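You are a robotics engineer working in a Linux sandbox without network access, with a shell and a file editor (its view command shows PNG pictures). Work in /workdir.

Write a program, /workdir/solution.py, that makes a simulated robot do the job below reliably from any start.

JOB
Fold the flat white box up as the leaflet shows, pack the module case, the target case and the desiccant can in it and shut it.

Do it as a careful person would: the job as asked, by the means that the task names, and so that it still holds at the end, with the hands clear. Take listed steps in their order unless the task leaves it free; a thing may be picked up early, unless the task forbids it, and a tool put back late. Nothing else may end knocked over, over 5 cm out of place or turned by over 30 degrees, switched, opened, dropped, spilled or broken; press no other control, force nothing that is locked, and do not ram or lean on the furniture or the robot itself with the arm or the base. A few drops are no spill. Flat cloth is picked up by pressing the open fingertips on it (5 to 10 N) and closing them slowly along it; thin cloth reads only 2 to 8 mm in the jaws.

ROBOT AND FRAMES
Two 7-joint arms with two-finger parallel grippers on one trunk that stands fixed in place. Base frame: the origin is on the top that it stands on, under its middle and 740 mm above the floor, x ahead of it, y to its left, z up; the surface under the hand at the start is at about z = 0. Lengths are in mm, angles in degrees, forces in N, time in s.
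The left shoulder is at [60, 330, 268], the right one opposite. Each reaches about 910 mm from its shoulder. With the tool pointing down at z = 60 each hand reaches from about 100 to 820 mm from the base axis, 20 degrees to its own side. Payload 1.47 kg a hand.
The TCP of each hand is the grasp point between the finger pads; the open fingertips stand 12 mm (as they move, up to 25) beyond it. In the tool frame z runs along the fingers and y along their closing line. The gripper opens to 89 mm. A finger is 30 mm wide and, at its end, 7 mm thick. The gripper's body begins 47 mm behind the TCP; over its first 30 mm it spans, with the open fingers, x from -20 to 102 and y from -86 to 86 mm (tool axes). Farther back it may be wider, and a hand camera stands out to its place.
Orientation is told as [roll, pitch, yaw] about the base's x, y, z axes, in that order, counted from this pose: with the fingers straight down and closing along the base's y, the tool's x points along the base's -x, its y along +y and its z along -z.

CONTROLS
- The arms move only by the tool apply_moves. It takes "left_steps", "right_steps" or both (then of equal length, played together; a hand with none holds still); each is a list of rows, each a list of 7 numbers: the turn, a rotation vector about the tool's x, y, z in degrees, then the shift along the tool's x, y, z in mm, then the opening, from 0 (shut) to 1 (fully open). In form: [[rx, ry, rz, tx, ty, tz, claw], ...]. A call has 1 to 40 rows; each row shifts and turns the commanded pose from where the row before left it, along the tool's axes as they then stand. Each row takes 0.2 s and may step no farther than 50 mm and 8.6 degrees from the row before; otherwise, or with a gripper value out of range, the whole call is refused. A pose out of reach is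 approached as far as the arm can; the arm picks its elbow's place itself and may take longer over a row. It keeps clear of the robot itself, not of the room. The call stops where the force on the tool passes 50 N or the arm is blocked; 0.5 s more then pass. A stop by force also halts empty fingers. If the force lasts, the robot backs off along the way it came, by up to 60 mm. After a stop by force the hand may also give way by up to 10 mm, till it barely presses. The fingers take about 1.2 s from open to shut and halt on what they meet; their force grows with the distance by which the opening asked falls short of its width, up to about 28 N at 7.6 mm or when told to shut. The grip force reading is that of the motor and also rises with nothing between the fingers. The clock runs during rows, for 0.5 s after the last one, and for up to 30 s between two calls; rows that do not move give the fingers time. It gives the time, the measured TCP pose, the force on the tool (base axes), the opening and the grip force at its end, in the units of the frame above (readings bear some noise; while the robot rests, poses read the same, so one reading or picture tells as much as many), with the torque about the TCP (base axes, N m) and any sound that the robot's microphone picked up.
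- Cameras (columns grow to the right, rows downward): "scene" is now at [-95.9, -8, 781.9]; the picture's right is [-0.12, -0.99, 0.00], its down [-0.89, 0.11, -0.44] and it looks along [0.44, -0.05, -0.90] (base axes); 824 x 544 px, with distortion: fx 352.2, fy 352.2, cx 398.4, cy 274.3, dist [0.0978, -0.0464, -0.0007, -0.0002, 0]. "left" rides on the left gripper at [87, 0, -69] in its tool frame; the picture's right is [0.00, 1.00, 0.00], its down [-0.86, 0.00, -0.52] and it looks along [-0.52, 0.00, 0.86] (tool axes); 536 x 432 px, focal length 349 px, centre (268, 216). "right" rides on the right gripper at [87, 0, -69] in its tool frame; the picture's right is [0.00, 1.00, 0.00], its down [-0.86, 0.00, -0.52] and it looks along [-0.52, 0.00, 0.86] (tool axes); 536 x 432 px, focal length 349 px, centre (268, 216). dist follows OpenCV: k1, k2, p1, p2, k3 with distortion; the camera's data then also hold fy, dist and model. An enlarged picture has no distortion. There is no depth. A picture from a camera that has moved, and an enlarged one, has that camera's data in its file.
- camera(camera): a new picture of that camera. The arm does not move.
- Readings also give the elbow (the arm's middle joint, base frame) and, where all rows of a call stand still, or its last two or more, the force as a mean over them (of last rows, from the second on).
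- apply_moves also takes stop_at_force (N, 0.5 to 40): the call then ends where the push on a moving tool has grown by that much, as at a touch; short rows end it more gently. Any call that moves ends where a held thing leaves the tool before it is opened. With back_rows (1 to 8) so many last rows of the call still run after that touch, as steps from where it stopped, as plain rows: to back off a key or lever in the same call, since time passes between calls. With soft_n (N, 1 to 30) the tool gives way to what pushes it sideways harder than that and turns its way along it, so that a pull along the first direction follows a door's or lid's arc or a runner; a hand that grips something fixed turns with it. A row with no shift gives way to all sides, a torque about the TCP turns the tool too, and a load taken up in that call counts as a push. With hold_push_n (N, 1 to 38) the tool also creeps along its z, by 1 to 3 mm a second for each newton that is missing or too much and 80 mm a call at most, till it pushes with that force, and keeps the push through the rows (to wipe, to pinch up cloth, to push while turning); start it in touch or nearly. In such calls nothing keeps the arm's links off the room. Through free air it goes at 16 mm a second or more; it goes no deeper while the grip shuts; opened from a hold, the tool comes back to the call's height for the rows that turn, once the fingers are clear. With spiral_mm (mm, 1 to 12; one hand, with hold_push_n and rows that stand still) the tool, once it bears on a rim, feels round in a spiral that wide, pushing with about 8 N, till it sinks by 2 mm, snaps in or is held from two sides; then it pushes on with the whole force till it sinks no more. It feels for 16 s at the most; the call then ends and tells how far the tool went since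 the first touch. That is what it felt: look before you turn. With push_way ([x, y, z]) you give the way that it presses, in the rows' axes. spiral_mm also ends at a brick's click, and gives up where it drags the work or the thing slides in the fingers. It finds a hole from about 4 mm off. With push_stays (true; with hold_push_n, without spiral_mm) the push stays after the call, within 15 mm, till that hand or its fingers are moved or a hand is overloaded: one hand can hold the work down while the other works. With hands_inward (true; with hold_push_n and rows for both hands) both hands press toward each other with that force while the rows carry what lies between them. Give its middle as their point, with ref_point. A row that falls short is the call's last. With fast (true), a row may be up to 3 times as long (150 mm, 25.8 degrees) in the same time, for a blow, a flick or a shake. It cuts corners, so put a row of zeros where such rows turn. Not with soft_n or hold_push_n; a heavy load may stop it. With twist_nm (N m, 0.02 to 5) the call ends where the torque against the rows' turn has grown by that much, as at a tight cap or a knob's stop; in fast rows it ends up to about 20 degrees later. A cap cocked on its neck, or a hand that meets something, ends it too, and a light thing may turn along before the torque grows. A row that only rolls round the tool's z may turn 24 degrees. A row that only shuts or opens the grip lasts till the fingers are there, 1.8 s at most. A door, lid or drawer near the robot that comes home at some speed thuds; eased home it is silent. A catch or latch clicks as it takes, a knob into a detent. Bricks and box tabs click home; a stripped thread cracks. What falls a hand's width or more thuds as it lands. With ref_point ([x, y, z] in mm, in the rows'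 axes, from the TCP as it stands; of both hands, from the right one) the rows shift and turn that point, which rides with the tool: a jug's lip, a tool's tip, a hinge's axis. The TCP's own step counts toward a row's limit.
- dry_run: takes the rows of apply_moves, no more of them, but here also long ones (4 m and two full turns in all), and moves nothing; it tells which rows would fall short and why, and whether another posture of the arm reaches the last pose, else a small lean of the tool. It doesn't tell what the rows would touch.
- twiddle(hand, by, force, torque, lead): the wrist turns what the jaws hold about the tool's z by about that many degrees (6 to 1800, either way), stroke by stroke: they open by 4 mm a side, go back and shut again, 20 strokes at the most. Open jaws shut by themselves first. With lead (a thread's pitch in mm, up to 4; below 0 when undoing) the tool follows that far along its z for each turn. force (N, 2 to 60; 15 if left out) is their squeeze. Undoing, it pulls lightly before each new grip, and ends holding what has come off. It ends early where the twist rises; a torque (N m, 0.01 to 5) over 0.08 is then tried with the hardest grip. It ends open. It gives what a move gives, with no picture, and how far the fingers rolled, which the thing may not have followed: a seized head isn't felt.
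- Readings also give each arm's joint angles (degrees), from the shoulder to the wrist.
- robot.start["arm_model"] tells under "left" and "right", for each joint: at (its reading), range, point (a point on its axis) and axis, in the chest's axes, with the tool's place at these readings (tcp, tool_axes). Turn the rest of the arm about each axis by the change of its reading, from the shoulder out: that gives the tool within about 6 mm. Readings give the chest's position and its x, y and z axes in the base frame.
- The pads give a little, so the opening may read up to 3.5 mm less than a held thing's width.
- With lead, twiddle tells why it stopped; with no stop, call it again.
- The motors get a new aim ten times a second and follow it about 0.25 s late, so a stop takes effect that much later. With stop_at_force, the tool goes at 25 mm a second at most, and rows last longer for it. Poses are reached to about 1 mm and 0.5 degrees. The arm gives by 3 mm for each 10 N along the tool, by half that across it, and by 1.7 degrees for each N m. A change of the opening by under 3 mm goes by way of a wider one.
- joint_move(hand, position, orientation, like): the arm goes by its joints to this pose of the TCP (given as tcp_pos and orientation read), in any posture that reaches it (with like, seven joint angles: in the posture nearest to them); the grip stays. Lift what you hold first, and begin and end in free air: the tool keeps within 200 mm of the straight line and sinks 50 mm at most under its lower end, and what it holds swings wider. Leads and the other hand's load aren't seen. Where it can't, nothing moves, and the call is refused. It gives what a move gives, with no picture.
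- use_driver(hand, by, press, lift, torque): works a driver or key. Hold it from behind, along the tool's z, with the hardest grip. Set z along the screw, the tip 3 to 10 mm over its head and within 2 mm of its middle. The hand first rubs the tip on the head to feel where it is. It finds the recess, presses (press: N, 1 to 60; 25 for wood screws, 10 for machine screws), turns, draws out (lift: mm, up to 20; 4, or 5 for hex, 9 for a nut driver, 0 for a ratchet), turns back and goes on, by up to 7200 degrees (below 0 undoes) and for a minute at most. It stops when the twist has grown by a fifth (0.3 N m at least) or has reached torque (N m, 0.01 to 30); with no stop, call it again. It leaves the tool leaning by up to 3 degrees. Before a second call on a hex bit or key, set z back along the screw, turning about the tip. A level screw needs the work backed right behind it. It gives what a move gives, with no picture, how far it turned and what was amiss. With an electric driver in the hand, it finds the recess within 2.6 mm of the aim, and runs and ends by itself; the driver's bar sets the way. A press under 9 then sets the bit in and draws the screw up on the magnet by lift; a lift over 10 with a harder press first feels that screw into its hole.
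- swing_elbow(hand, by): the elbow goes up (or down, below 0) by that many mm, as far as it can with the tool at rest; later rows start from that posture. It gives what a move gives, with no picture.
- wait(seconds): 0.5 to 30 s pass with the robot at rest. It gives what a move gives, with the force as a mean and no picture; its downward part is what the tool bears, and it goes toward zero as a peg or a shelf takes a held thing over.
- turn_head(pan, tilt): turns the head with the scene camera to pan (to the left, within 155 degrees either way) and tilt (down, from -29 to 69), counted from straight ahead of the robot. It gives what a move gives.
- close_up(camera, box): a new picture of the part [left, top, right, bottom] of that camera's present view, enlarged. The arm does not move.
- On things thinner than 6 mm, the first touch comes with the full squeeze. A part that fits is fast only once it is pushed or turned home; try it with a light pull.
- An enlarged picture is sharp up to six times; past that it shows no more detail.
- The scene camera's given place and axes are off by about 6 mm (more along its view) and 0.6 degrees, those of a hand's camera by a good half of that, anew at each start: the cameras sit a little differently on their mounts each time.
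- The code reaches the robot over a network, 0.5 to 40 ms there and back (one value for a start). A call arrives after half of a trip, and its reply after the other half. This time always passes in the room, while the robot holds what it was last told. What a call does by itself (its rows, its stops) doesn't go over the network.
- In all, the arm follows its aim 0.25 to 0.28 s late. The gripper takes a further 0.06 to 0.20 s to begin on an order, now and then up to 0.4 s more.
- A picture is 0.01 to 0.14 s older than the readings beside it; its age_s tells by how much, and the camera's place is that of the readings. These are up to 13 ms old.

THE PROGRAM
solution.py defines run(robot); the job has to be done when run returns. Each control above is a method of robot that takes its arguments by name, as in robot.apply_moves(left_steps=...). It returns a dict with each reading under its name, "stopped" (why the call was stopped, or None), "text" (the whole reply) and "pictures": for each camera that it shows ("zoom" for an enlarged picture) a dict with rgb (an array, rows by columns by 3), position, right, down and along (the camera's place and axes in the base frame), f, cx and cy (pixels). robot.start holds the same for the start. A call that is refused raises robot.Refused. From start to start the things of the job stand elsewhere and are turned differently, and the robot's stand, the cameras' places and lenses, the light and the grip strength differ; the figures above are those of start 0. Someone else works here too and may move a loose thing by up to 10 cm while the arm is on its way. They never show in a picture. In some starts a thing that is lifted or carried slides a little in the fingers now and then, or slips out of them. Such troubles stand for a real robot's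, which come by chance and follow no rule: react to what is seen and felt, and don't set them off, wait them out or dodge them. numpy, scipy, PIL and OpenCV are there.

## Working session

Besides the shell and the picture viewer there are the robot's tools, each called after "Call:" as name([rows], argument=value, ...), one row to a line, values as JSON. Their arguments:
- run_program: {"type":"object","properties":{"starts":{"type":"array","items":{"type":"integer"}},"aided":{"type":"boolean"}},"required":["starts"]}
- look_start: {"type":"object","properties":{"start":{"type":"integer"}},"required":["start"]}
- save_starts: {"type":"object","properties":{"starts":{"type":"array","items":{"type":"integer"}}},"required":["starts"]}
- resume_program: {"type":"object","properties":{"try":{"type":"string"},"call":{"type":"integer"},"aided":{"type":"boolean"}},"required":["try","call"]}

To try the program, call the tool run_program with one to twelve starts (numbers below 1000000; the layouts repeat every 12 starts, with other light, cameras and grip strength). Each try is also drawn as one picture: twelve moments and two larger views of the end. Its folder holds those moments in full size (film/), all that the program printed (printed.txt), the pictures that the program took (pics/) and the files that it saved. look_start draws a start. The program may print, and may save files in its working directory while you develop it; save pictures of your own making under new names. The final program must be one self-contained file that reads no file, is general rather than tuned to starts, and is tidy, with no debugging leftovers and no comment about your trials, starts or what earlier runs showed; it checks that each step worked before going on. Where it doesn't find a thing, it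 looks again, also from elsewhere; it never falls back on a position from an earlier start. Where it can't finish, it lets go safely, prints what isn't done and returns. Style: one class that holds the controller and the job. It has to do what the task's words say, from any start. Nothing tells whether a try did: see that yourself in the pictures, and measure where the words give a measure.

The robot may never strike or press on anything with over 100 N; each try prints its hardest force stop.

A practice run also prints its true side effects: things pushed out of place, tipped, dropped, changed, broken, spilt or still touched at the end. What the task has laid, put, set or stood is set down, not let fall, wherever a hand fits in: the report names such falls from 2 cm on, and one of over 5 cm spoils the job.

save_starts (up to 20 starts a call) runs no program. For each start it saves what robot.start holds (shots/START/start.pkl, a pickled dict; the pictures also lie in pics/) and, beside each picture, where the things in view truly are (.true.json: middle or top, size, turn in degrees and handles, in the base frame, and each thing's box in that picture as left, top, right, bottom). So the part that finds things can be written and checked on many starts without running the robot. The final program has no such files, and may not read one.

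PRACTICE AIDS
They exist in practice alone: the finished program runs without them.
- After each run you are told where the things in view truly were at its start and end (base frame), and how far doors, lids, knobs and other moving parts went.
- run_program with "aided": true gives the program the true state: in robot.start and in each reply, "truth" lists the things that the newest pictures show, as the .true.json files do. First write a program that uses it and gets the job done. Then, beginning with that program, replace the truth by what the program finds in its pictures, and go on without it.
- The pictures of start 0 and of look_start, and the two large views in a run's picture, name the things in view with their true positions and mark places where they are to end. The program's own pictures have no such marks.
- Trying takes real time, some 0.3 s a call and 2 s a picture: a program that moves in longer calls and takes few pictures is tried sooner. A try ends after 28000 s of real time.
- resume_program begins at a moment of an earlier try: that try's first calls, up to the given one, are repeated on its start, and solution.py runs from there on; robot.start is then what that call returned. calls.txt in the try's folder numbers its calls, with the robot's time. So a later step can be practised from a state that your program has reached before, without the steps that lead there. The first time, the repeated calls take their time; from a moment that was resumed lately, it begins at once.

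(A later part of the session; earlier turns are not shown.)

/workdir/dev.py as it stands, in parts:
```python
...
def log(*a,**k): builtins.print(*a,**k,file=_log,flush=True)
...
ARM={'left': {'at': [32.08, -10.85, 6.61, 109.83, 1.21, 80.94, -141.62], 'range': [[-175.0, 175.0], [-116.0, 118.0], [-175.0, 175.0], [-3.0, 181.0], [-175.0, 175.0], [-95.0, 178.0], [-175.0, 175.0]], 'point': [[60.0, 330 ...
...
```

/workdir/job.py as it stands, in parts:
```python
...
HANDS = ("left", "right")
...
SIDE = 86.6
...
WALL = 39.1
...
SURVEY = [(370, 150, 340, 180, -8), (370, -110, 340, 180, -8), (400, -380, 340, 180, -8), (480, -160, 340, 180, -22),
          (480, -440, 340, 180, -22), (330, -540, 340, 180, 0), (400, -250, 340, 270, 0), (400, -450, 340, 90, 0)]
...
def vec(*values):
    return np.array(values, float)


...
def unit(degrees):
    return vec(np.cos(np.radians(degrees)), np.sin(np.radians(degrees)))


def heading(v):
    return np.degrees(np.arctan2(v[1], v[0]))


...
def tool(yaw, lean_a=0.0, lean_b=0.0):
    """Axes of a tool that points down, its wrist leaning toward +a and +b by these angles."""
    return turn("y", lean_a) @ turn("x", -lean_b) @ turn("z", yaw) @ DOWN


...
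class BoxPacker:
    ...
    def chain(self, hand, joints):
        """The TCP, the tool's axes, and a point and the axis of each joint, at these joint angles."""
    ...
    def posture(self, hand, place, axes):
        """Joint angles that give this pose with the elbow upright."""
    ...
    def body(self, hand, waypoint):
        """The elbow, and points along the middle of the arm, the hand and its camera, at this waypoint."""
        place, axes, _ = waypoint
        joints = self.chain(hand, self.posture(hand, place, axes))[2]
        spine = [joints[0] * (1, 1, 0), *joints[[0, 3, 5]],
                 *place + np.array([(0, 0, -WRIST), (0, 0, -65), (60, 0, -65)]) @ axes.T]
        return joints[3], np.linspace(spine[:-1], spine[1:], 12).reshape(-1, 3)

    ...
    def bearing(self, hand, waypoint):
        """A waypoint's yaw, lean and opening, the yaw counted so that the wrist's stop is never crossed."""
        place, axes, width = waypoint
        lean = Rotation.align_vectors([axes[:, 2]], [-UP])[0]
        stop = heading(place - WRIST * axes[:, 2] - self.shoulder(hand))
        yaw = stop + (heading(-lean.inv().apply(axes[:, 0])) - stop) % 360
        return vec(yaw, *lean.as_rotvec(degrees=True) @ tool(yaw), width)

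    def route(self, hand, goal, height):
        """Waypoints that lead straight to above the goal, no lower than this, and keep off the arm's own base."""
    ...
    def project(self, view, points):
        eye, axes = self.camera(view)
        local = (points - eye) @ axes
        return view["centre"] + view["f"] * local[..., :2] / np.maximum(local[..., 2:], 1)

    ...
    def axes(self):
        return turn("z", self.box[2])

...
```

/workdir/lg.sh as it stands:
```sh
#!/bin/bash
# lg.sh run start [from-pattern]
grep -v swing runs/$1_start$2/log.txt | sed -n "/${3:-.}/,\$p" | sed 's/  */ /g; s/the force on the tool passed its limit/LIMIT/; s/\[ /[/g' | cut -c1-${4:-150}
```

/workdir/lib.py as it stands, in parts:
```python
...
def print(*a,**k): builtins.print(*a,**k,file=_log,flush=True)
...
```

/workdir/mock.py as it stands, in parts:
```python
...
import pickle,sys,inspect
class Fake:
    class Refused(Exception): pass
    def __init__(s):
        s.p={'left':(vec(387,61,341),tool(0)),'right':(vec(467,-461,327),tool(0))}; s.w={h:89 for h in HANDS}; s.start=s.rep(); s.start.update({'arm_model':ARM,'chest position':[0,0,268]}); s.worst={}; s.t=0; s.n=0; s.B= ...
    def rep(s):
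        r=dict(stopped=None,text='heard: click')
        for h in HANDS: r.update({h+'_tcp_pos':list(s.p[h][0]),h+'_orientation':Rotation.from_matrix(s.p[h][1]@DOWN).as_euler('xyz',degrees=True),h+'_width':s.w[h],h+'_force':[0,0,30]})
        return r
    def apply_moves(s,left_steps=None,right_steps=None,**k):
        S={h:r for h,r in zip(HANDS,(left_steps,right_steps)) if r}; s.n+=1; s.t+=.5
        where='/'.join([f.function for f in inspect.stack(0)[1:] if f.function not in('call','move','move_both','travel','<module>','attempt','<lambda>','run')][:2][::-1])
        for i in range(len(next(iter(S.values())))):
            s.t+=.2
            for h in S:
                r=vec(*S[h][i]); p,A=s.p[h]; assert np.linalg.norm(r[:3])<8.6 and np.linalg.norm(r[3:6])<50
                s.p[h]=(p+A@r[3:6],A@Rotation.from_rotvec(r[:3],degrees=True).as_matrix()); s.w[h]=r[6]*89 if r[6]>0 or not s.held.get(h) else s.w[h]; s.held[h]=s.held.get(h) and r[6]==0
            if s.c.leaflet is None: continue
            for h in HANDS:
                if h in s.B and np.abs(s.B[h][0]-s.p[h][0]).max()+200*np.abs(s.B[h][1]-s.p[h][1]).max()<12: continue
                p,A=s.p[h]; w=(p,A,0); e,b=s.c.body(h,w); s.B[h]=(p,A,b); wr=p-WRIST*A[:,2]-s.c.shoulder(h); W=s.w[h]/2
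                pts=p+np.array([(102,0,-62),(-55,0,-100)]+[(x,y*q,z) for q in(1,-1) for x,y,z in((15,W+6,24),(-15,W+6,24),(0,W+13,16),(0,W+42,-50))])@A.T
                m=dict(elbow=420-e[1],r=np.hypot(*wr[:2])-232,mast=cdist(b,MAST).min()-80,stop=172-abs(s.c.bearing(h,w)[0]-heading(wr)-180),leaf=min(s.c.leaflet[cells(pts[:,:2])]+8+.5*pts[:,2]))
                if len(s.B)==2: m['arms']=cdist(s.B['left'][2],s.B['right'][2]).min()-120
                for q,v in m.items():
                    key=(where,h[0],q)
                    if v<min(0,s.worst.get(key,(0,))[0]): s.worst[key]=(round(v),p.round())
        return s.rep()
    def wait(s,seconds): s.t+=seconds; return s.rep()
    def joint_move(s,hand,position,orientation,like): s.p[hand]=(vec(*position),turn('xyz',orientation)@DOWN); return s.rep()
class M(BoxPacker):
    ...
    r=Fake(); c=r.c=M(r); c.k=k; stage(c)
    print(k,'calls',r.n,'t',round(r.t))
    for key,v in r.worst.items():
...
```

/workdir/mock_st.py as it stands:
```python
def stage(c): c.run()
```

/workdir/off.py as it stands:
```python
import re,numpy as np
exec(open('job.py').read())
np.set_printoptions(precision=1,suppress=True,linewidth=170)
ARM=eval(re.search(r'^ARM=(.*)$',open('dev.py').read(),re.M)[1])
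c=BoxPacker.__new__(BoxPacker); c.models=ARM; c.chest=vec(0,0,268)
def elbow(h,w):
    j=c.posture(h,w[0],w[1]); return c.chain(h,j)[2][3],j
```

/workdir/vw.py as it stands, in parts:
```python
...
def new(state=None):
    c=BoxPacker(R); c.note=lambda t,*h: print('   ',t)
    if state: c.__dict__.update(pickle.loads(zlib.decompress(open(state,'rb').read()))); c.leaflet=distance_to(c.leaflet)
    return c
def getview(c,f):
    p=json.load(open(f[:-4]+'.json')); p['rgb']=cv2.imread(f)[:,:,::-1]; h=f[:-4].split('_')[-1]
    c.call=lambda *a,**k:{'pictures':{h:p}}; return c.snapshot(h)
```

```bash
cd /workdir && ./lg.sh 053 25 fold_sides | head -90; echo; ./lg.sh 053 31 fold_sides | head -48
```

```text
[34 46s] STEP fold_sides ()
[34 46s] stance 14 side 1 lifter right [90. 270. 20. 0. 71.6 18.3]
[49 73s] pin l at[-64.5 0.3 7.5] F[0.9 0.4 27.8] w0.2
[55 82s] edge r at[131.6 0.6 0.8] F[7.2 0.4 -0.3] w0.0
[56 88s] on r at[89.7 0.1 39.2] F[3.3 -2.1 10.7] w0.0
[59 97s] bent r at[76.5 0.8 19. ] F[2.7 -0.5 4.5] w0.0
[61 110s] after r at[116.3 0.9 24.1] F[-0. -0.2 0.5] w0.0
[72 129s] located [174.3 -140. 37. ] 0.80
[79 140s] pinched the side r at[86.5 40.5 14.3] F[0.3 0.4 0.8] w2.7
[81 144s] carried r at[54. 1. 30.1] F[0.4 -0.2 -0.6] w2.7
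[82 146s] carried r at[89.1 40.4 30.8] F[-0.3 -0.5 -1.5] w2.7
[89 155s] located [244.9 14.7 -0.3] 0.98
[105 175s] calibrated left [245. 13.5 -0.3] 1.00 [3.1 0.6 3.3 -0.1 -0.4 0. ]
[105 175s] stance 11 side -1 lifter right [270. 270. 20. 30. 18.7 93.1]
[120 199s] pin l at[63.2 33. 7.2] F[-3.7 1.6 30.9] w0.0
[127 206s] edge r at[-131.5 30.7 -0.1] F[-5. 0.6 1.9] w0.0
[128 212s] on r at[-86.8 30.1 39. ] F[-3.9 -4.4 10.4] w0.0
[131 221s] bent r at[-76.3 29.5 18. ] F[-2.9 1.7 3. ] w0.0
[133 234s] after r at[-115.2 29.2 23.6] F[0.4 0.3 0.2] w0.0
[142 250s] located [247.9 13.9 0.2] 0.98
[142 250s] angle 79 0.41 0.02
[142 250s] angle 81 0.05 0.01
[142 250s] stance 12 side -1 lifter right [270. 270. 20. 30. 19.5 92.5]
[156 272s] pin l at[67.3 30.4 7.2] F[-1.6 0.9 30.3] w0.2
[160 279s] bent r at[-75. 29.5 19.5] F[-4.2 1.5 4.3] w0.0
[162 292s] after r at[-115.5 29.1 24.6] F[0.5 0.3 -0.8] w0.0
[171 308s] located [248.7 13.7 0.2] 0.99
[171 308s] angle 79 0.41 0.02
[171 308s] angle 82 0.07 0.01
[171 308s] STEP fold_ears (1,)
[178 315s] pin r at[-0.7 -23.9 3.2] F[-0.4 -3.6 14.1] w0.1
 <183> stopped in row 18 (left hand): LIMIT at 50 N 
[183 325s] TROUBLE the left hand was held up: stopped in row 18 (left hand): the force on the tool passed its l at[-66.8 106. 4.1] F[-0.2 0.8 0.8] w0.
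[192 338s] located [271.3 -0.3 -3.4] 0.83
[195 341s] located [271.3 -0.4 -3.4] 0.95
[203 351s] pinched the side r at[89.5 40.3 12.6] F[0. -0.2 0.7] w2.9
[205 354s] carried r at[88.8 40.4 29. ] F[0. 0.9 -0.3] w2.9
[212 362s] located [244.7 16.5 -0.1] 0.78
[219 370s] pin r at[0.4 -26.5 3.3] F[-0.7 -2.9 9.1] w0.0
[224 381s] ear l at[-55.2 59.5 10.9] F[0.4 0.2 -0.2] w0.1
[229 399s] ear l at[57.6 61.4 8.5] F[0.1 0.5 -0.6] w0.1
[235 412s] angle 86 0.06 0.01
[235 412s] angle 52 0.02 0.01
[235 412s] angle 71 0.46 0.01
[235 412s] angle 84 0.31 0.01
[238 422s] ear l at[-54.7 60.4 9.6] F[1. 0.1 1.3] w0.0
[243 433s] angle 86 0.08 0.01
[243 433s] angle 90 0.32 0.01
[243 433s] angle 71 0.45 0.01
[243 433s] angle 82 0.32 0.01
[243 433s] STEP fold_ears (-1,)
[253 444s] pin l at[-0.1 24.8 3.3] F[-3.6 3.3 14.8] w0.2
[258 454s] ear r at[-55.9 -59.7 7.8] F[0.2 0.3 0.7] w0.0
[263 471s] ear r at[58.1 -57.6 8.6] F[-0.3 -0.3 0.4] w0.0
[269 484s] angle 84 0.09 0.01
[269 484s] angle 88 0.36 0.01
[269 484s] angle 68 0.46 0.01
[269 484s] angle 84 0.38 0.01
[269 484s] STEP crease_roll ()
[272 488s] pin l at[0.5 24.1 2.8] F[-1.9 3.2 28.4] w0.2
 <277> stopped in row 5 (right hand): LIMIT at 50 N 
[277 496s] TROUBLE the right hand was held up: stopped in row 5 (right hand): the force on the tool passed it l at[0.3 24.3 3.7] F[-1.8 1.4 5.2] w0.2 
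[286 510s] located [247.3 15.9 -0.5] 1.00
[297 525s] pin l at[0.8 25.5 2.7] F[-0.8 1.3 28.3] w0.1
 <304> stopped in row 5 (right hand): LIMIT at 50 N 
[304 533s] TROUBLE the right hand was held up: stopped in row 5 (right hand): the force on the tool passed it l at[0.4 26. 3.8] F[-1. 0.8 5.1] w0.1 r 
[313 548s] located [247.4 15.8 -0.5] 1.00
[324 563s] pin l at[0.5 27. 3. ] F[0.5 1.6 24.4] w0.3
[331 571s] edge r at[0.4 -169.6 -0.1] F[-1.3 -13.8 10.4] w0.1
[332 577s] on r at[0.3 -135.2 38. ] F[-2. -4.4 7.2] w0.1
[336 586s] low r at[-2.3 -121.2 10.4] F[-0.4 -7.2 3.2] w0.1
[338 593s] STEP raise_front ()
[343 603s] pinched the inner wall r at[0.1 -122.7 21.8] F[0.2 -2.7 0.4] w4.8
 <344> stopped in row 9 (right hand): the held thing left the tool; the commanded pose is now the measured one
[345 607s] raise r at[-0.9 -96.3 57.9] F[0.5 0.6 -0.4] w0.0
[349 616s] bent r at[-0. -88.9 27.6] F[-0.3 0.5 0. ] w0.1
[351 624s] after r at[-0.4 -118.6 18.2] F[-1.1 1.7 -0.3] w0.1
[351 624s] STEP lock_front ()
[359 636s] first l at[-4.4 83.1 36.1] F[-1.2 -0.1 1.2] w89.4
[360 638s] second l at[-0.9 82.7 30.9] F[-0.8 0.8 2.7] w79.2
[361 639s] held l at[-0.6 82.3 30.6] F[-0.3 1.3 5.3] w79.5
 <362> right hand out of reach, approached as far as the arm can: row 1 (row 1: the arm would meet the robot's body; short by 2.0 mm and 5.0 degrees)
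 <362> SHORT [('right', array([0.1, -3.2, -3.1]), [-79.4, 65.6, 105.0, 167.8, -70.0, 58.9, 88.8])]
[362 640s] TROUBLE the right hand was held up: the arm fell short l at[-0.6 82.3 30.5] F[-0.3 0.6 5.2] w79.5 r at[0.2 -142.7 51.7] F[-0.1 -0. -0.2] w3
[372 656s] located [247.8 16.5 -0.5] 1.00
[378 667s] first l at[-5.3 82.5 35.6] F[0.2 0.4 1.3] w88.6
[379 669s] second l at[-0.7 83.3 31.8] F[-0.1 -0. 3.1] w82.7
[380 670s] held l at[-1.1 83.3 29.8] F[-0.5 0.1 3.2] w79.1
 <381> right hand out of reach, approached as far as the arm can: row 1 (row 1: the arm would meet the robot's body; short by 2.0 mm and 6.0 degrees)
 <381> SHORT [('right', array([1.5, -4.3, -1.5]), [-82.5, 58.6, 108.0, 168.2, -64.9, 52.4, 84.9])]

[34 44s] STEP fold_sides ()
[34 44s] stance 30 side -1 lifter right [90. 90. 0. 0. 84.6 37.5]
[47 65s] pin l at[63.8 0.8 2.3] F[0.4 -1.8 28. ] w0.0
[54 76s] edge r at[-131.1 0.6 0. ] F[-7. -0.1 1.6] w0.0
[55 83s] on r at[-85.5 0.6 34. ] F[-4. -0.7 0.3] w0.0
[58 91s] bent r at[-76.7 -0.3 17.3] F[-5.5 0.6 3.3] w0.0
[60 105s] after r at[-113.2 -0.5 22.1] F[1.1 -0.2 0.3] w0.0
[70 121s] located [213.9 27.8 167.4] 0.99
[77 131s] pinched the side r at[-88.3 39.2 13.9] F[1.2 -0.4 0.5] w2.9
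[79 137s] carried r at[124. 135.9 31.3] F[-0.1 -0.4 0.5] w2.9
[80 141s] carried r at[-4.1 136.6 31.5] F[0.5 -0.4 0.2] w2.9
[81 145s] carried r at[-89.9 66. 30.9] F[-0.2 0.5 -0.8] w2.9
[82 148s] carried r at[-89.2 40.4 30.4] F[0.3 -0.2 0.5] w2.9
[88 156s] located [236.8 -41.2 18.9] 0.80
[95 165s] pinched the side r at[-90. 40.8 14.7] F[0.3 -0. -0.8] w2.8
[97 170s] carried r at[-89.3 41.3 31.2] F[-0.1 -0.8 0.5] w2.8
[104 178s] located [243.3 15.1 -0.2] 0.99
[120 197s] calibrated left [243.3 14.7 0. ] 1.00 [1. -2.4 -6.3 0.5 -0.1 -0.2]
[120 197s] stance 29 side 1 lifter right [90. 0. 0. 58. 49.6 35.7]
[134 221s] pin l at[-64.3 57.3 3.1] F[-0.3 2.2 28.3] w0.1
[141 229s] edge r at[131.9 57.8 -0.2] F[3.2 -1. 3. ] w0.0
[142 236s] on r at[85.2 58.5 33.8] F[-0.1 0.3 0.4] w0.0
[146 242s] edge r at[136.6 57.8 2. ] F[12.9 0.9 0.9] w0.0
[147 249s] on r at[93.3 57.7 38.8] F[4.9 -3.1 9.8] w0.0
[150 258s] bent r at[76. 57.5 18.2] F[2.5 -0.8 6. ] w0.0
[152 271s] after r at[114.6 57.7 22.2] F[0.4 0.4 -0.1] w0.0
[162 290s] located [242.2 14.1 -0.3] 0.97
[162 290s] angle 80 0.46 0.01
[162 290s] angle 81 0.06 0.01
[162 290s] stance 11 side -1 lifter right [270. 180. 20. 30. 16.7 32.6]
[176 311s] pin l at[64.1 30. 3.6] F[-3.2 2.8 29.1] w0.1
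[180 318s] bent r at[-75.3 29.8 17.2] F[-5.4 -1.4 5.6] w0.0
[182 331s] after r at[-114.4 30.2 22.6] F[0.5 -0.2 0.8] w0.0
[191 346s] located [243.1 13.7 -0.4] 0.97
[191 346s] angle 80 0.41 0.01
[191 346s] angle 83 0.08 0.01
[191 346s] STEP fold_ears (1,)
[198 354s] pin r at[-0.4 -25.1 3.1] F[-3.2 -3.5 13.2] w0.0
[203 364s] ear l at[-54.6 65. 9. ] F[3.3 8.1 2.6] w0.2
[208 382s] ear l at[57.8 60. 10. ] F[-0.2 0.1 0.3] w0.2
[214 395s] angle 109 0.03 0.01
[214 395s] angle 52 0.02 0.01
[214 395s] angle 52 0.01 0.01
[214 395s] angle 64 0.36 0.21
[217 404s] ear l at[-57.3 64.6 9.5] F[2.6 7.8 3.4] w0.2
 <221> stopped in row 3 (right hand): LIMIT at 50 N 
[222 417s] pin r at[0.6 -25.6 3.2] F[-1.4 -3.5 9.2] w0.1
[224 423s] ear l at[56.9 60.3 8.4] F[0.1 -0.2 0.6] w0.2
```

```bash
cd /workdir
for r in 025 026 027 028 029 030 031 032 033 034 035; do d=$(ls -d runs/${r}_* | head -1); echo "== $d"; grep -E "WT=|IW=" $d/log.txt | head -4 | sed 's/  */ /g; s/LS=.*RB=[0-9]* //; s/[A-Z]*? //g' | cut -c1-130; done; grep -n "def lift_panel" -A28 job_v1.py | head -60; grep -n "def crease_roll" -A14 job_v1.py
```

```text
== runs/025_start5
[108 242s] z6[0.9, -0.3, 179.4] r at[ -2.1 -167.2 4. ] F[ 2.6 -14.9 0.9] w0.0 J14,39 | WT=3 IW=3 [251, 12, 1] -1.0 0
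[109 243s] z10[0.8, -0.3, 179.3] r at[ -2.1 -167. 8. ] F[ 2.9 -13.8 1.2] w0.0 J14,38 | WT=5 IW=5 [251, 12, 1] -1.0 0
== runs/026_start5
[87 226s] lifted r at[ -1.3 -163.7 23.7] F[ 1.3 -12.9 3.2] w0.0 J14,37 | FW=6 WT=12 IW=11 [251, 10, 1] 0.0 0
[88 228s] on r at[ -0.8 -131.7 40.7] F[-1.1 -4. 2.6] w0.0 J17,40 | FW=3 WT=70 IW=14 [251, 10, 1] 0.0 0
[90 232s] rest r at[ 0.5 -181.1 1.8] F[-0.3 -0.6 1.2] w0.0 J13,34 | WT=33 IW=3 [251, 10, 1] 0.0 0
[91 238s] bent r at[ 0.5 -106.8 14.9] F[-1.6 -5. 2.5] w0.0 J21,46 | WT=139 IW=10 [251, 10, 1] 0.0 0
== runs/027_start5
[105 263s] snap | FW=80 WT=73 IW=2 [251, 11, 1] 0.0 0
[107 269s] upright r at[ -0.4 -53. 49.6] F[ 1.6 -6. -4.2] w66.0 J-11,-35 | FW=92 WT=63 IW=2 [251, 11, 1] 0.0 0
[108 269s] snap | FW=92 WT=63 IW=2 [251, 11, 1] 0.0 0
[109 271s] over r at[ -0.1 -62.8 43.6] F[ 0.2 -4.1 -2. ] w40.4 J-12,-36 | FW=94 WT=62 IW=3 [251, 11, 1] 0.0 0
== runs/028_start5
[88 226s] lifted r at[ -2.2 -162.8 25.7] F[ 1.2 -12.7 2.6] w0.0 J14,37 | FW=7 WT=12 IW=12 [251, 10, 1] 0.0 0
[89 229s] on r at[ -0.5 -132.4 42.9] F[ 0.1 -0.8 0.4] w0.0 J17,40 | WT=22 [251, 10, 1] 0.0 0
[90 231s] inner rest r at[ -0.8 -182. 31.5] F[-0.2 -0.2 -1.1] w0.0 J12,33 | WT=22 [251, 10, 1] 0.0 0
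[91 234s] under r at[ -3.8 -166.7 10.5] F[-0.5 -2.5 0.6] w0.0 J15,38 | WT=28 IW=5 [251, 15, 2] -1.0 0
== runs/029_start5
[88 226s] lifted r at[ -1.4 -162.7 25.9] F[ 2. -12.3 2.6] w0.0 J14,37 | FW=7 WT=12 IW=12 [251, 10, 1] 0.0 0
[89 229s] on r at[ -1.1 -133.1 38.2] F[ 0.7 -3.8 3.4] w0.0 J17,40 | FW=3 WT=41 IW=46 [251, 11, 1] 0.0 0
[90 231s] inner rest r at[ -0.2 -182.7 31.3] F[-0.2 -0.2 -1.1] w0.0 J12,33 | WT=18 IW=20 [251, 11, 1] 0.0 0
[91 235s] under r at[ -0.9 -139.5 2.9] F[ 0.4 -7.6 5.6] w0.0 J18,40 | WT=46 IW=45 [251, 11, 1] 0.0 0
== runs/030_start5
[94 234s] lifted r at[ -0.4 -163. 25.8] F[ 3.7 -11.7 2.6] w0.0 J14,37 | FW=7 WT=12 IW=12 [251, 10, 1] 0.0 0
[95 236s] on r at[ -0.2 -133.9 38.7] F[ 1.5 -3.9 3.7] w0.0 J17,40 | WT=69 IW=15 [251, 10, 1] 0.0 0
[96 238s] inner rest r at[ -0.5 -182.9 31.2] F[ 1.1 0. -0.1] w0.0 J12,33 | WT=32 IW=4 [251, 10, 1] 0.0 0
[98 245s] under r at[ 0.1 -121.4 22.3] F[ 0.3 -0.2 -0.2] w30.4 J-101,77 | FW=4 WT=43 IW=6 [252, 10, 1] 0.0 0
== runs/031_start5
[98 251s] lifted r at[ -1.9 -163.2 25.7] F[ 1.3 -11.2 1.6] w0.0 J10,39 | FW=8 WT=12 IW=11 [252, 10, 1] 0.0 0
[99 254s] on r at[ -1.6 -134. 38.3] F[ 1.5 -4.6 2.9] w0.0 J12,42 | FW=4 WT=25 IW=60 [252, 10, 1] 0.0 0
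[100 256s] inner rest r at[ -1.5 -183.3 29.9] F[-0. 0.2 0.9] w0.0 J7,35 | WT=10 IW=28 [252, 10, 1] 0.0 0
[102 260s] under r at[ 0.6 -117.7 20. ] F[-1. -3.6 3. ] w30.9 J7,39 | FW=2 WT=21 IW=55 [252, 10, 1] 0.0 0
== runs/032_start5
[115 281s] snap | FW=41 WT=10 IW=32 [252, 11, 1] 0.0 0
[119 289s] over l at[ 4.1 83.1 43.5] F[-0.1 0.3 0.2] w89.0 J28,128 | FW=41 WT=10 IW=32 [252, 11, 2] 0.0 0
[120 291s] first l at[-4.1 83.6 36.6] F[-1.1 0.3 1.1] w89.0 J28,127 | FW=41 WT=10 IW=32 [252, 11, 2] 0.0 0
[121 293s] second l at[-0.2 83.3 31.2] F[-0.3 -0.8 3.5] w79.0 J31,132 | FW=40 WT=10 IW=32 [252, 11, 2] 0.0 0
== runs/033_start5
[100 251s] lifted r at[ -1.1 -162.8 26. ] F[ 2.6 -13.4 3.9] w0.0 J10,39 | FW=7 WT=13 IW=12 [252, 10, 1] 0.0 0
[101 253s] on r at[ -1.1 -141.8 38.4] F[-3.5 -7.9 9.5] w0.0 J12,41 | WT=28 IW=47 [252, 10, 1] 0.0 0
[102 255s] inner rest r at[ -1. -183.2 30.8] F[-0.2 -0.2 -1.2] w0.0 J8,35 | WT=10 IW=19 [252, 10, 1] 0.0 0
[104 258s] low r at[ -0. -158.2 9.5] F[-0.6 -5.4 3.4] w0.0 J11,40 | WT=23 IW=40 [252, 10, 1] 0.0 0
== runs/034_start5
[100 251s] lifted r at[ -1.2 -162.7 26.3] F[ 3.3 -12.3 3.3] w0.0 J10,40 | FW=7 WT=13 IW=12 [251, 10, 1] 0.0 0
[101 253s] on r at[ -1.2 -141.9 38.3] F[-3.9 -7.7 8.9] w0.0 J12,42 | WT=28 IW=46 [251, 10, 1] 0.0 0
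[102 255s] inner rest r at[ -2. -183.8 30.1] F[-1. -0.5 0.2] w0.0 J8,35 | WT=10 IW=19 [251, 10, 1] 0.0 0
[104 258s] low r at[ 0.6 -158.3 9.4] F[-0.5 -4.9 2.9] w0.0 J11,40 | WT=23 IW=40 [251, 10, 1] 0.0 0
== runs/035_start5
[132 310s] snap | FW=54 WT=50 IW=23 [251, 11, 2] 0.0 0
[133 311s] half r at[ -0.1 -134.8 56.4] F[ 0.2 -0.4 -1. ] w32.8 J-9,10 | FW=54 WT=50 IW=23 [251, 11, 2] 0.0 0
[134 314s] in r at[ 0.2 -102.3 51.6] F[ 0.5 0.7 -0.5] w32.8 J-15,4 | FW=54 WT=58 IW=23 [251, 11, 2] 0.0 0
[135 316s] in r at[ 1.3 -81.8 37.7] F[-0.1 -0.3 0.6] w32.8 J-22,-6 | FW=67 WT=78 IW=29 [251, 11, 2] 0.0 0
375:    def crease_roll(self):
376-        hand = self.front
377-        spot = self.edge_spot(vec(0, -121), vec(0, -1), 180)
378-        self.touch_down(hand, spot, 50)
379-        self.lift_edge(hand, spot, 42.8, 13, 70)
380-        self.move(hand, spot(56, 30), step=8)
381-        self.settle(hand)
382-        self.note("inner rest", hand)
383-        self.move(hand, spot(52, 2), step=8)
384-        for out, z in ((30, 9), (14, 7), (6, 8), (0, 9), (-8, 10.5)):
385-            self.move(hand, spot(out, z), step=4)
386-            self.note("low", hand)
387-        self.call("wait", seconds=4)
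388-        self.move(hand, spot(25, 20), spot(30, 60), step=10)
389-        self.note("roll rest", hand)
```

```bash
cd /workdir && for r in 033 ; do d=$(ls -d runs/${r}_* | head -1); echo "== $d"; grep -E "WT=|IW=" $d/log.txt | sed -n 4,22p | sed 's/  */ /g; s/LS=.*RB=[0-9]* //; s/[A-Z]*? //g; s/ J[-0-9,]*//' | cut -c1-110; done; d=runs/039_start5; echo == $d; grep -E "WT=|IW=" $d/log.txt | head -30 | sed 's/  */ /g; s/LS=.*RB=[0-9]* //; s/[A-Z]*? //g; s/ J[-0-9,]*//' | cut -c1-110
```

```text
== runs/033_start5
[104 258s] low r at[ -0. -158.2 9.5] F[-0.6 -5.4 3.4] w0.0 | WT=23 IW=40 [252, 10, 1] 0.0 0
[105 259s] low r at[ 0.1 -141.2 7.5] F[ 0.1 -3.7 2.1] w0.0 | FW=6 WT=29 IW=54 [252, 10, 1] 0.0 0
[106 260s] low r at[ 0. -137.8 7.3] F[ 4.8 -15.3 4.7] w0.0 | FW=3 WT=45 IW=51 [252, 11, 1] 0.0 0
[107 262s] low r at[ 0.1 -129.5 7.7] F[ 1.5 -8.4 2.4] w0.0 | FW=2 WT=90 IW=41 [252, 11, 1] 0.0 0
[108 262s] low r at[ -0.2 -125.1 8.3] F[ 1.6 -10.1 2.3] w0.0 | FW=3 WT=105 IW=36 [252, 11, 1] 0.0 0
[109 263s] low r at[ -0.6 -122.3 8.9] F[ 5.1 -16.9 2.1] w0.0 | FW=5 WT=118 IW=26 [251, 11, 1] 0.0 0
[111 270s] roll rest r at[ 0.8 -156. 58.7] F[-0.3 -0.7 -0.3] w0.0 | WT=68 IW=26 [251, 11, 1] 0.0 0
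[115 276s] pinched r at[ 0.6 -122. 23.5] F[ 1.8 -1.8 -0.2] w3.0 | WT=66 IW=24 [251, 11, 1] 0.0 0
[116 277s] raise r at[ 0.7 -117.7 34.4] F[ 1.3 -2.7 -3.1] w3.0 | FW=17 WT=62 IW=16 [251, 11, 1] 0.0 0
[117 279s] raise r at[ 0.8 -107.7 48.5] F[ 2.8 -4. -3.2] w3.0 | FW=40 WT=48 IW=11 [251, 11, 1] 0.0 0
[118 280s] raise r at[ 0.8 -93.2 58. ] F[-0.2 -5.4 1.4] w3.1 | FW=64 WT=37 [251, 11, 1] 0.0 0
[121 287s] front rest r at[ 2. -98.3 89.2] F[ 0.9 -0.1 -0.3] w50.6 | FW=33 WT=58 IW=13 [251, 11, 1] 0.0 0
[125 294s] over l at[ 6. 82.2 42.7] F[-1.1 -0.4 0.8] w88.8 | FW=33 WT=58 IW=13 [251, 11, 2] 0.0 0
[126 296s] first l at[-2. 82.6 35.9] F[-1. 0.7 1.3] w89.1 | FW=33 WT=58 IW=13 [251, 11, 2] 0.0 0
[127 298s] second l at[ 1.5 82.3 31.9] F[-0. 0.3 3.7] w81.4 | FW=32 WT=58 IW=13 [251, 11, 2] 0.0 0
[128 300s] held l at[ 2.2 82.4 29.9] F[0.5 1.1 2.7] w81.4 | FW=32 WT=58 IW=13 [251, 11, 2] 0.0 0
[130 303s] half r at[ 0.8 -114. 58. ] F[ 0.2 -0.1 0.4] w32.9 | FW=36 WT=71 IW=16 [251, 11, 2] 0.0 0
[131 305s] in r at[ 1.3 -85.7 47.6] F[ 1.6 -1.6 0.2] w33.1 | FW=33 WT=80 IW=18 [251, 11, 2] 0.0 0
[132 307s] in r at[ 1.4 -73.8 35.6] F[ 0.9 -9.3 8.5] w36.4 | FW=35 WT=108 IW=14 [252, 20, 2] 0.0 0
== runs/039_start5
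[132 310s] snap | FW=54 WT=50 IW=23 [251, 11, 2] 0.0 0
[142 333s] pin l at[ 1.8 24. 2.8] F[-1. 0.4 27.2] w0.0 | FW=89 WT=97 IW=59 [251, 12, 1] 0.0 0
[143 335s] pin l at[ 1.8 24. 2.7] F[ 0.8 -0.8 30.2] w0.0 | FW=89 WT=97 IW=59 [251, 12, 1] 0.0 0
[161 362s] end | FW=89 WT=81 IW=98 [251, 10, 1] 0.0 0
```

```bash
cd /workdir && cat vw.py && ls runs/053_start27/ && ls runs/053_start27/pics | tr '\n' ' ' | cut -c1-900; grep -n camera runs/053_start27/calls.txt | awk '{print $1}' | tr '\n' ' '
```

```text
from off import *
from see0 import truth,dif
import glob,json,pickle,zlib
class R: start={'arm_model':ARM,'chest position':[0,0,268],**{h+k:v for h in HANDS for k,v in (('_tcp_pos',[0,0,0]),('_orientation',[0,0,0]),('_width',89))}}
def new(state=None):
    c=BoxPacker(R); c.note=lambda t,*h: print('   ',t)
    if state: c.__dict__.update(pickle.loads(zlib.decompress(open(state,'rb').read()))); c.leaflet=distance_to(c.leaflet)
    return c
def getview(c,f):
    p=json.load(open(f[:-4]+'.json')); p['rgb']=cv2.imread(f)[:,:,::-1]; h=f[:-4].split('_')[-1]
    c.call=lambda *a,**k:{'pictures':{h:p}}; return c.snapshot(h)
calls.txt
film
film.png
log.txt
pics
printed.txt
solution.py
state_0.z
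state_146.z
state_169.z
state_195.z
state_215.z
state_227.z
state_283.z
state_34.z
000_left.json 000_left.png 000_right.json 000_right.png 000_scene.json 000_scene.png 009_right.json 009_right.png 012_right.json 012_right.png 016_right.json 016_right.png 019_right.json 019_right.png 023_right.json 023_right.png 028_right.json 028_right.png 033_right.json 033_right.png 036_right.json 036_right.png 041_right.json 041_right.png 054_right.json 054_right.png 061_right.json 061_right.png 093_right.json 093_right.png 098_right.json 098_right.png 113_right.json 113_right.png 119_left.json 119_left.png 124_left.json 124_left.png 127_left.json 127_left.png 131_left.json 131_left.png 143_left.json 143_left.png 144_right.json 144_right.png 151_left.json 151_left.png 152_right.json 152_right.png 176_right.json 176_right.png 179_left.json 179_left.png 181_right.json 181_right.png 185_left.json 185_left.png 186_right.json 186_right.png 202_left.json 202_left.png 209_left.json 209_lef
7:7 10:10 13:13 16:16 19:19 23:23 27:27 30:30 34:34 44:44 50:50 74:74 78:78 91:91 96:96 100:100 103:103 107:107 117:117 118:118 124:124 125:125 146:146 149:149 150:150 154:154 155:155 169:169 175:175 176:176 180:180 181:181 195:195 248:248 267:267 
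```

```bash
cd /workdir && ls runs/053_start27/pics | grep png | tail -14 | tr '\n' ' '; cat > t1.py <<'E'
from vw import *
c=new('runs/053_start27/state_169.z')
fs=sorted(glob.glob('runs/053_start27/pics/*.png'))[3:]
calls=[int(l.split(':')[0]) for l in open('runs/053_start27/calls.txt') if 'camera' in l]
P=dict(zip(calls,fs))
out=[]
for n in (146,169):
    v=getview(c,P[n]); im=cv2.resize(cv2.imread(P[n]),None,fx=1.5,fy=1.5)
    for side in (1,-1):
        a,z=WALL*unit(80)+(SIDE,1.6)
        for p in [(side*a,b,z) for b in (-70,0,70)]+[(side*SIDE,b,3) for b in(-70,0,70)]:
            q=c.project(v,vec(*p)@c.axes.T+(*c.box[:2],0)); cv2.circle(im,tuple(np.int32((q+.5)*1.5)),2,(0,0,255) if p[2]>10 else (255,0,0),-1)
    out.append(im)
cv2.imwrite('pics/a.png',np.hstack(out))
E
python3 t1.py
```

```text
152_right.png 176_right.png 179_left.png 181_right.png 185_left.png 186_right.png 202_left.png 209_left.png 210_right.png 214_left.png 215_right.png 231_right.png 289_right.png 309_right.png Traceback (most recent call last):
  File "/workdir/t1.py", line 4, in <module>
    calls=[int(l.split(':')[0]) for l in open('runs/053_start27/calls.txt') if 'camera' in l]
           ~~~^^^^^^^^^^^^^^^^^
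ValueError: invalid literal for int() with base 10: '7 12.5 s camera\n'
```

View /workdir/pics/a.png

```text
The path /workdir/pics/a.png does not exist. Please provide a valid path.
```

```bash
cd /workdir && cat >> vw.py <<'E'
def pics(d):
    fs=[f for f in sorted(glob.glob(d+'/pics/*.png')) if '/000_' not in f]
    return dict(zip([int(l.split()[0]) for l in open(d+'/calls.txt') if 'camera' in l or 'close_up' in l],fs))
E
sed -i "s/^fs=.*/P=pics('runs\/053_start27')/; /^calls=/d; /^P=dict/d" t1.py && python3 t1.py
```

```text
(no output)
```

View /workdir/pics/a.png

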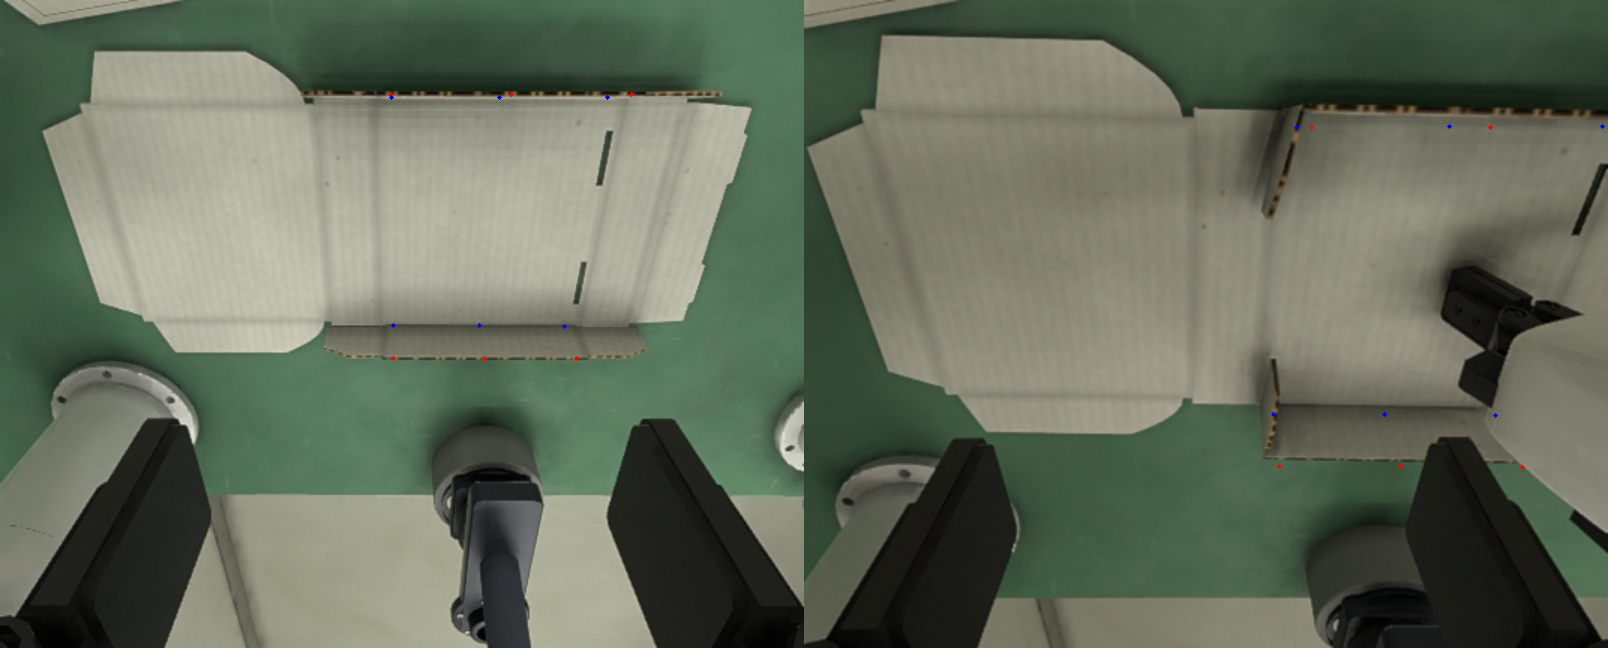

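```bash
cd /workdir && cat > t2.py <<'E'
from vw import *
c=new()
def ik(h,q,place,axes,W=np.ones(7)):
    q=q.copy()
    for _ in range(6):
        tcp,now,P,H=c.chain(h,q); e=np.r_[place-tcp,300*Rotation.from_matrix(axes@now.T).as_rotvec()]
        J=np.vstack([np.cross(H,tcp-P).T,300*H.T]); d=np.degrees(W*(J.T@np.linalg.solve((J*W)@J.T+25*np.eye(6),e))); q+=d
        if abs(d).max()<.05: break
    return q
h='right'; c.aim[h]=(vec(400,-380,340),tool(180),0); q=c.posture(h,*c.aim[h][:2]); print(q)
for s in list(SURVEY[4::-1])+[(230,177,210,270,0),(230,157,210,180,0),(230,27,210,180,0),(230,47,210,100,0),(320,-220,180,110,0)]:
    g=(vec(*s[:3]),tool(*s[3:]),89)
    for w in c.route(h,g,95)+[g]: q=ik(h,q,w[0],w[1])
    c.aim[h]=g; print(s,q)
E
python3 t2.py; grep swing runs/053_start29/log.txt | head -8
```

```text
[-21.35 -26.64  10.   123.52   4.5   82.79 -12.96]
(480, -440, 340, 180, -22) [-21.74 -25.06   3.5  129.91  10.13  54.5  -22.69]
(480, -160, 340, 180, -22) [-15.72 -25.91  34.92 125.99   9.11  54.81  15.22]
(400, -380, 340, 180, -8) [-19.55 -33.31   7.62 130.47   6.17  74.85 -14.1 ]
(370, -110, 340, 180, -8) [-11.58 -33.03  37.46 123.46  16.78  76.63  19.54]
(370, 150, 340, 180, -8) [ 13.08  27.53  64.82  78.61 -32.5   87.01  75.89]
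(230, 177, 210, 270, 0) [  8.92  40.92  81.01 100.86 -41.84  75.94   9.37]
(230, 157, 210, 180, 0) [  9.42  23.4   69.94 107.24 -24.05  66.28  87.89]
(230, 27, 210, 180, 0) [-48.94  27.7  120.15 132.46 -26.38  64.82  86.24]
(230, 47, 210, 100, 0) [-60.94  15.08 129.8  129.93 -13.28  60.52 156.48]
(320, -220, 180, 110, 0) [-97.    58.58 128.42 153.01 -43.32  77.06 131.61]
  <8> swing right 62 [ 480.  -158.6  340.2] [-14.9, -25.8, 34.4, 126.1, 8.8, 54.5, 15.5]
  <11> swing right 9 [ 398.9 -380.5  341.5] [-19.3, -33.6, 7.3, 130.5, 6.1, 75.0, -13.8]
  <14> swing right 90 [ 369.3 -108.8  339.1] [-10.5, -32.2, 37.0, 123.2, 16.1, 76.7, 20.3]
  <21> swing right 154 [229.  177.  209.8] [8.8, 41.0, 81.1, 101.0, -41.7, 75.8, 9.7]
  <25> swing right 88 [228.9 156.4 210.5] [9.2, 23.3, 70.2, 107.4, -24.0, 66.4, 87.9]
  <28> swing right 139 [230.   27.5 208.8] [-48.3, 28.3, 119.6, 132.7, -27.2, 64.6, 86.7]
  <32> swing right 71 [230.1  46.8 209.6] [-60.7, 15.1, 129.4, 129.9, -13.3, 60.5, 156.6]
  <35> swing right 275 [ 320.1 -219.6  180.9] [-97.1, 58.4, 128.6, 152.9, -43.0, 77.0, 131.4]
```

```bash
cd /workdir && python3 - <<'E'
s=open('mock.py').read()
s=s.replace("class Fake:","""def jac(c,h,q):
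    tcp,now,P,H=c.chain(h,q); return tcp,now,P,np.vstack([np.cross(H,tcp-P).T,300*H.T])
def ik(c,h,q,place,axes):
    q=q.copy()
    for _ in range(6):
        tcp,now,P,J=jac(c,h,q); e=np.r_[place-tcp,300*Rotation.from_matrix(axes@now.T).as_rotvec()]
        d=np.degrees(J.T@np.linalg.solve(J@J.T+25*np.eye(6),e)); q+=d
        if abs(d).max()<1.5: break
    return q
class Fake:
    def swing_elbow(s,hand,by):
        h=hand; q=s.q[h]; z0=z=s.c.chain(h,q)[2][3][2]; s.swings+=1; s.t+=2
        while z<z0+by:
            n=np.linalg.svd(jac(s.c,h,q)[3])[2][-1]
            z2,k=max((s.c.chain(h,q+k*n)[2][3][2],k) for k in(3,-3))
            if z2<z+.03: break
            q=ik(s.c,h,q+k*n,*s.p[h]); z=s.c.chain(h,q)[2][3][2]
        s.q[h]=q; return s.rep()""")
s=s.replace("s.w={h:89 for h in HANDS};","s.w={h:89 for h in HANDS}; s.q={h:vec(*ARM[h]['at']) for h in HANDS}; s.swings=0; s.J3={h:[] for h in HANDS};")
s=s.replace("h+'_force':[0,0,30]}","h+'_force':[0,0,30],h+'_joint angles':list(s.q[h])}")
s=s.replace("            if s.c.leaflet is None: continue","                q=ik(s.c,h,s.q[h],*s.p[h]); v=abs(q-s.q[h])[:6].max(); s.q[h]=q; s.J3[h].append(q[2])\n                if s.p[h][0][2]<70 and 4-v<min(0,s.worst.get((where,h[0],'speed'),(0,))[0]): s.worst[where,h[0],'speed']=(round(4-v),s.p[h][0].round())\n            if s.c.leaflet is None: continue")
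s=s.replace("e,b=s.c.body(h,w);","s.c.posture=lambda *a:s.q[h]; e,b=s.c.body(h,w); del s.c.posture; q=s.q[h];")
s=s.replace("r=np.hypot(*wr[:2])-232,","J4=165-q[3],J3=75-abs(q[2]),").replace("stop=172-abs(s.c.bearing(h,w)[0]-heading(wr)-180)","stop=170-abs(q[6])")
s=s.replace("for q,v in m.items():\n                    key=(where,h[0],q)","for u,v in m.items():\n                    key=(where,h[0],u)")
s=s.replace("like): s.p[hand]=","like): s.q[hand]=vec(*like); s.p[hand]=")
s=s.replace("'t',round(r.t))","'t',round(r.t),'swings',r.swings,[(h,round(min(v)),round(max(v))) for h,v in r.J3.items()])")
open('mock.py','w').write(s)
E
(python3 mock.py 0 > m1.txt 2>&1 &  python3 mock.py 3 > m2.txt 2>&1; wait); cat m1.txt m2.txt | grep -v ' r J3'
```

```text
The box is folded, packed and shut.
0 calls 428 t 851 swings 0 [('left', 10, 101), ('right', -51, 45)]
    raise_side/pin l J4 -9 [ 75. 129.  30.]
    raise_side/unpin l J4 -7 [ 70. 126.  48.]
    raise_side/park l J4 -6 [ 79. 121.  52.]
    bring_in/carry r J4 -7 [113. -39.  55.]
    bring_in/carry r speed -11 [136.  34.  63.]
    bring_in/carry r stop -4 [136.  34.  44.]
    hold_blank/pin r J4 -3 [253. -78. 114.]
    hold_blank/pin r speed -10 [224. -17.  38.]
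    fold_ears/fold_ear l speed -8 [342. 114.  33.]
    fold_ears/fold_ear l J4 -5 [138. 127.  33.]
    fold_ears/fold_ear l J3 -26 [342. 114.  33.]
    fold_ears/look_from l speed -10 [300. 128.  64.]
    hold_blank/unpin r speed -6 [224. -17.  47.]
    hold_blank/park r J4 -3 [253. -78. 110.]
    fold_ears/fold_ear r speed -2 [151. -92.  55.]
    fold_ears/fold_ear r J4 -3 [138. -95.  33.]
    fold_ears/look_from r speed -3 [300. -96.  64.]
    crease_roll/lift_panel r J4 -11 [ 224. -162.   28.]
    stage/crease_roll r speed -7 [ 224. -163.   26.]
    stage/crease_roll r J4 -11 [ 224. -163.   26.]
    stage/raise_front r J4 -3 [ 226. -121.   82.]
    raise_front/push_over r J4 -5 [ 224. -119.   44.]
    lock_front/roll_in r speed -3 [ 224. -103.   68.]
    lock_front/roll_in r J4 -17 [ 224. -128.   79.]
    roll_in/hold_sides l J4 -2 [225.  62.  95.]
    lock_front/pin l J4 -3 [224.  61.  85.]
    lock_front/pin l speed -2 [224.  49.  38.]
    stage/lock_front r speed -2 [224. -83.  63.]
    lock_front/park l J4 -3 [234.  83. 135.]
    crease_back/hold_front r J4 -6 [ 235. -140.   33.]
    stage/crease_back r J4 -7 [ 236. -147.   32.]
    stage/crease_back r speed -2 [ 236. -147.   32.]
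    crease_back/let_go r speed -3 [ 236. -147.   55.]
    crease_back/let_go r J4 -7 [ 236. -147.   55.]
    locate/look_from r J4 -5 [ 236. -147.   95.]
    fetch_lid/pin r J4 -9 [ 236. -109.   39.]
    bend_wing/fetch_lid l J4 -4 [281. 202.  91.]
    stage/bend_wing l arms -9 [315.  -5. 184.]
    hem_wing/fetch_lid l J4 -4 [281. 202.  91.]
    stage/bend_flap l J3 -20 [266. 154. 125.]
    slide_tray/hold_front r J4 -9 [ 236. -114.   80.]
    hold_front/feel r J4 -6 [ 236. -147.   65.]
    pack/put_in r speed -9 [ 416. -297.   61.]
    put_in/pick r J4 -7 [ 308. -313.   72.]
    pick/feel r J4 -8 [ 308. -313.   42.]
    pack/put_in r J4 -7 [ 308. -313.   63.]
    stage/shut l J4 -5 [300. 266.  95.]
    stage/shut r J4 -6 [ 255. -124.   79.]
    stage/shut r speed -8 [ 270. -123.   55.]
The box is folded, packed and shut.
3 calls 435 t 852 swings 0 [('left', 10, 108), ('right', -118, 29)]
    raise_side/pin r J4 -8 [127. -72.  45.]
    raise_side/unpin r J4 -8 [121. -71.  49.]
    raise_side/park r J4 -7 [128. -70.  52.]
    hold_blank/pin r speed -16 [244. -17.  38.]
    fold_ears/fold_ear l speed -8 [362. 114.  33.]
    fold_ears/fold_ear l J3 -33 [362. 114.  33.]
    fold_ears/fold_ear l J4 -4 [158. 127.  33.]
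    fold_ears/look_from l speed -14 [320. 128.  64.]
    hold_blank/unpin r speed -11 [244. -17.  47.]
    fold_ears/fold_ear r speed -2 [171. -92.  55.]
    fold_ears/fold_ear r J4 -2 [158. -95.  33.]
    fold_ears/look_from r speed -3 [320. -96.  64.]
    crease_roll/lift_panel r J4 -8 [ 244. -162.   28.]
    stage/crease_roll r speed -7 [ 244. -163.   26.]
    stage/crease_roll r J4 -8 [ 244. -163.   26.]
    raise_front/push_over r J4 -2 [ 244. -119.   44.]
    lock_front/roll_in r speed -4 [ 244. -103.   68.]
    lock_front/roll_in r J4 -14 [ 244. -128.   79.]
    stage/lock_front r speed -3 [244. -83.  63.]
    lock_front/park l J4 -2 [262. 108. 140.]
    crease_back/hold_front r J4 -3 [ 255. -140.   33.]
    stage/crease_back r J4 -3 [ 256. -147.   32.]
    stage/crease_back r speed -2 [ 256. -147.   32.]
    crease_back/let_go r speed -4 [ 256. -147.   55.]
    crease_back/let_go r J4 -3 [ 256. -147.   55.]
    fetch_lid/pin r J4 -6 [ 256. -109.   39.]
    stage/bend_wing l arms -9 [335.  -5. 184.]
    stage/hem_wing l J3 -4 [357.  17. 183.]
    stage/bend_flap l J3 -25 [286. 154. 125.]
    slide_tray/hold_front r J4 -5 [ 256. -114.   80.]
    hold_front/feel r J4 -2 [ 256. -147.   65.]
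    slide_tray/let_go r speed -4 [255. -78.  55.]
    pack/put_in r speed -7 [ 304. -508.   63.]
    put_in/set_down r speed -5 [291. -19.  63.]
    set_aside/pick r J4 -3 [ 231. -326.   74.]
    pick/feel r J4 -4 [ 231. -326.   36.]
    put_in/set_aside r speed -8 [ 188. -433.   67.]
    put_in/set_aside r J4 -3 [ 231. -326.   65.]
    pack/put_in r stop -27 [291.  45.  78.]
    put_in/set_down r stop -27 [291.  45.  84.]
    set_down/feel r stop -24 [291.  45.  40.]
    locate/look_from r stop -22 [292.  42. 111.]
    stage/shut l J4 -5 [300. 266.  95.]
    stage/shut r J4 -4 [ 270. -118.   70.]
    stage/shut r speed -10 [ 270. -124.   63.]
    stage/shut r stop -16 [270. -60.  97.]
    shut/look_from r stop -13 [273. -60. 111.]
    shut/park r stop -4 [ 320. -220.  180.]
```

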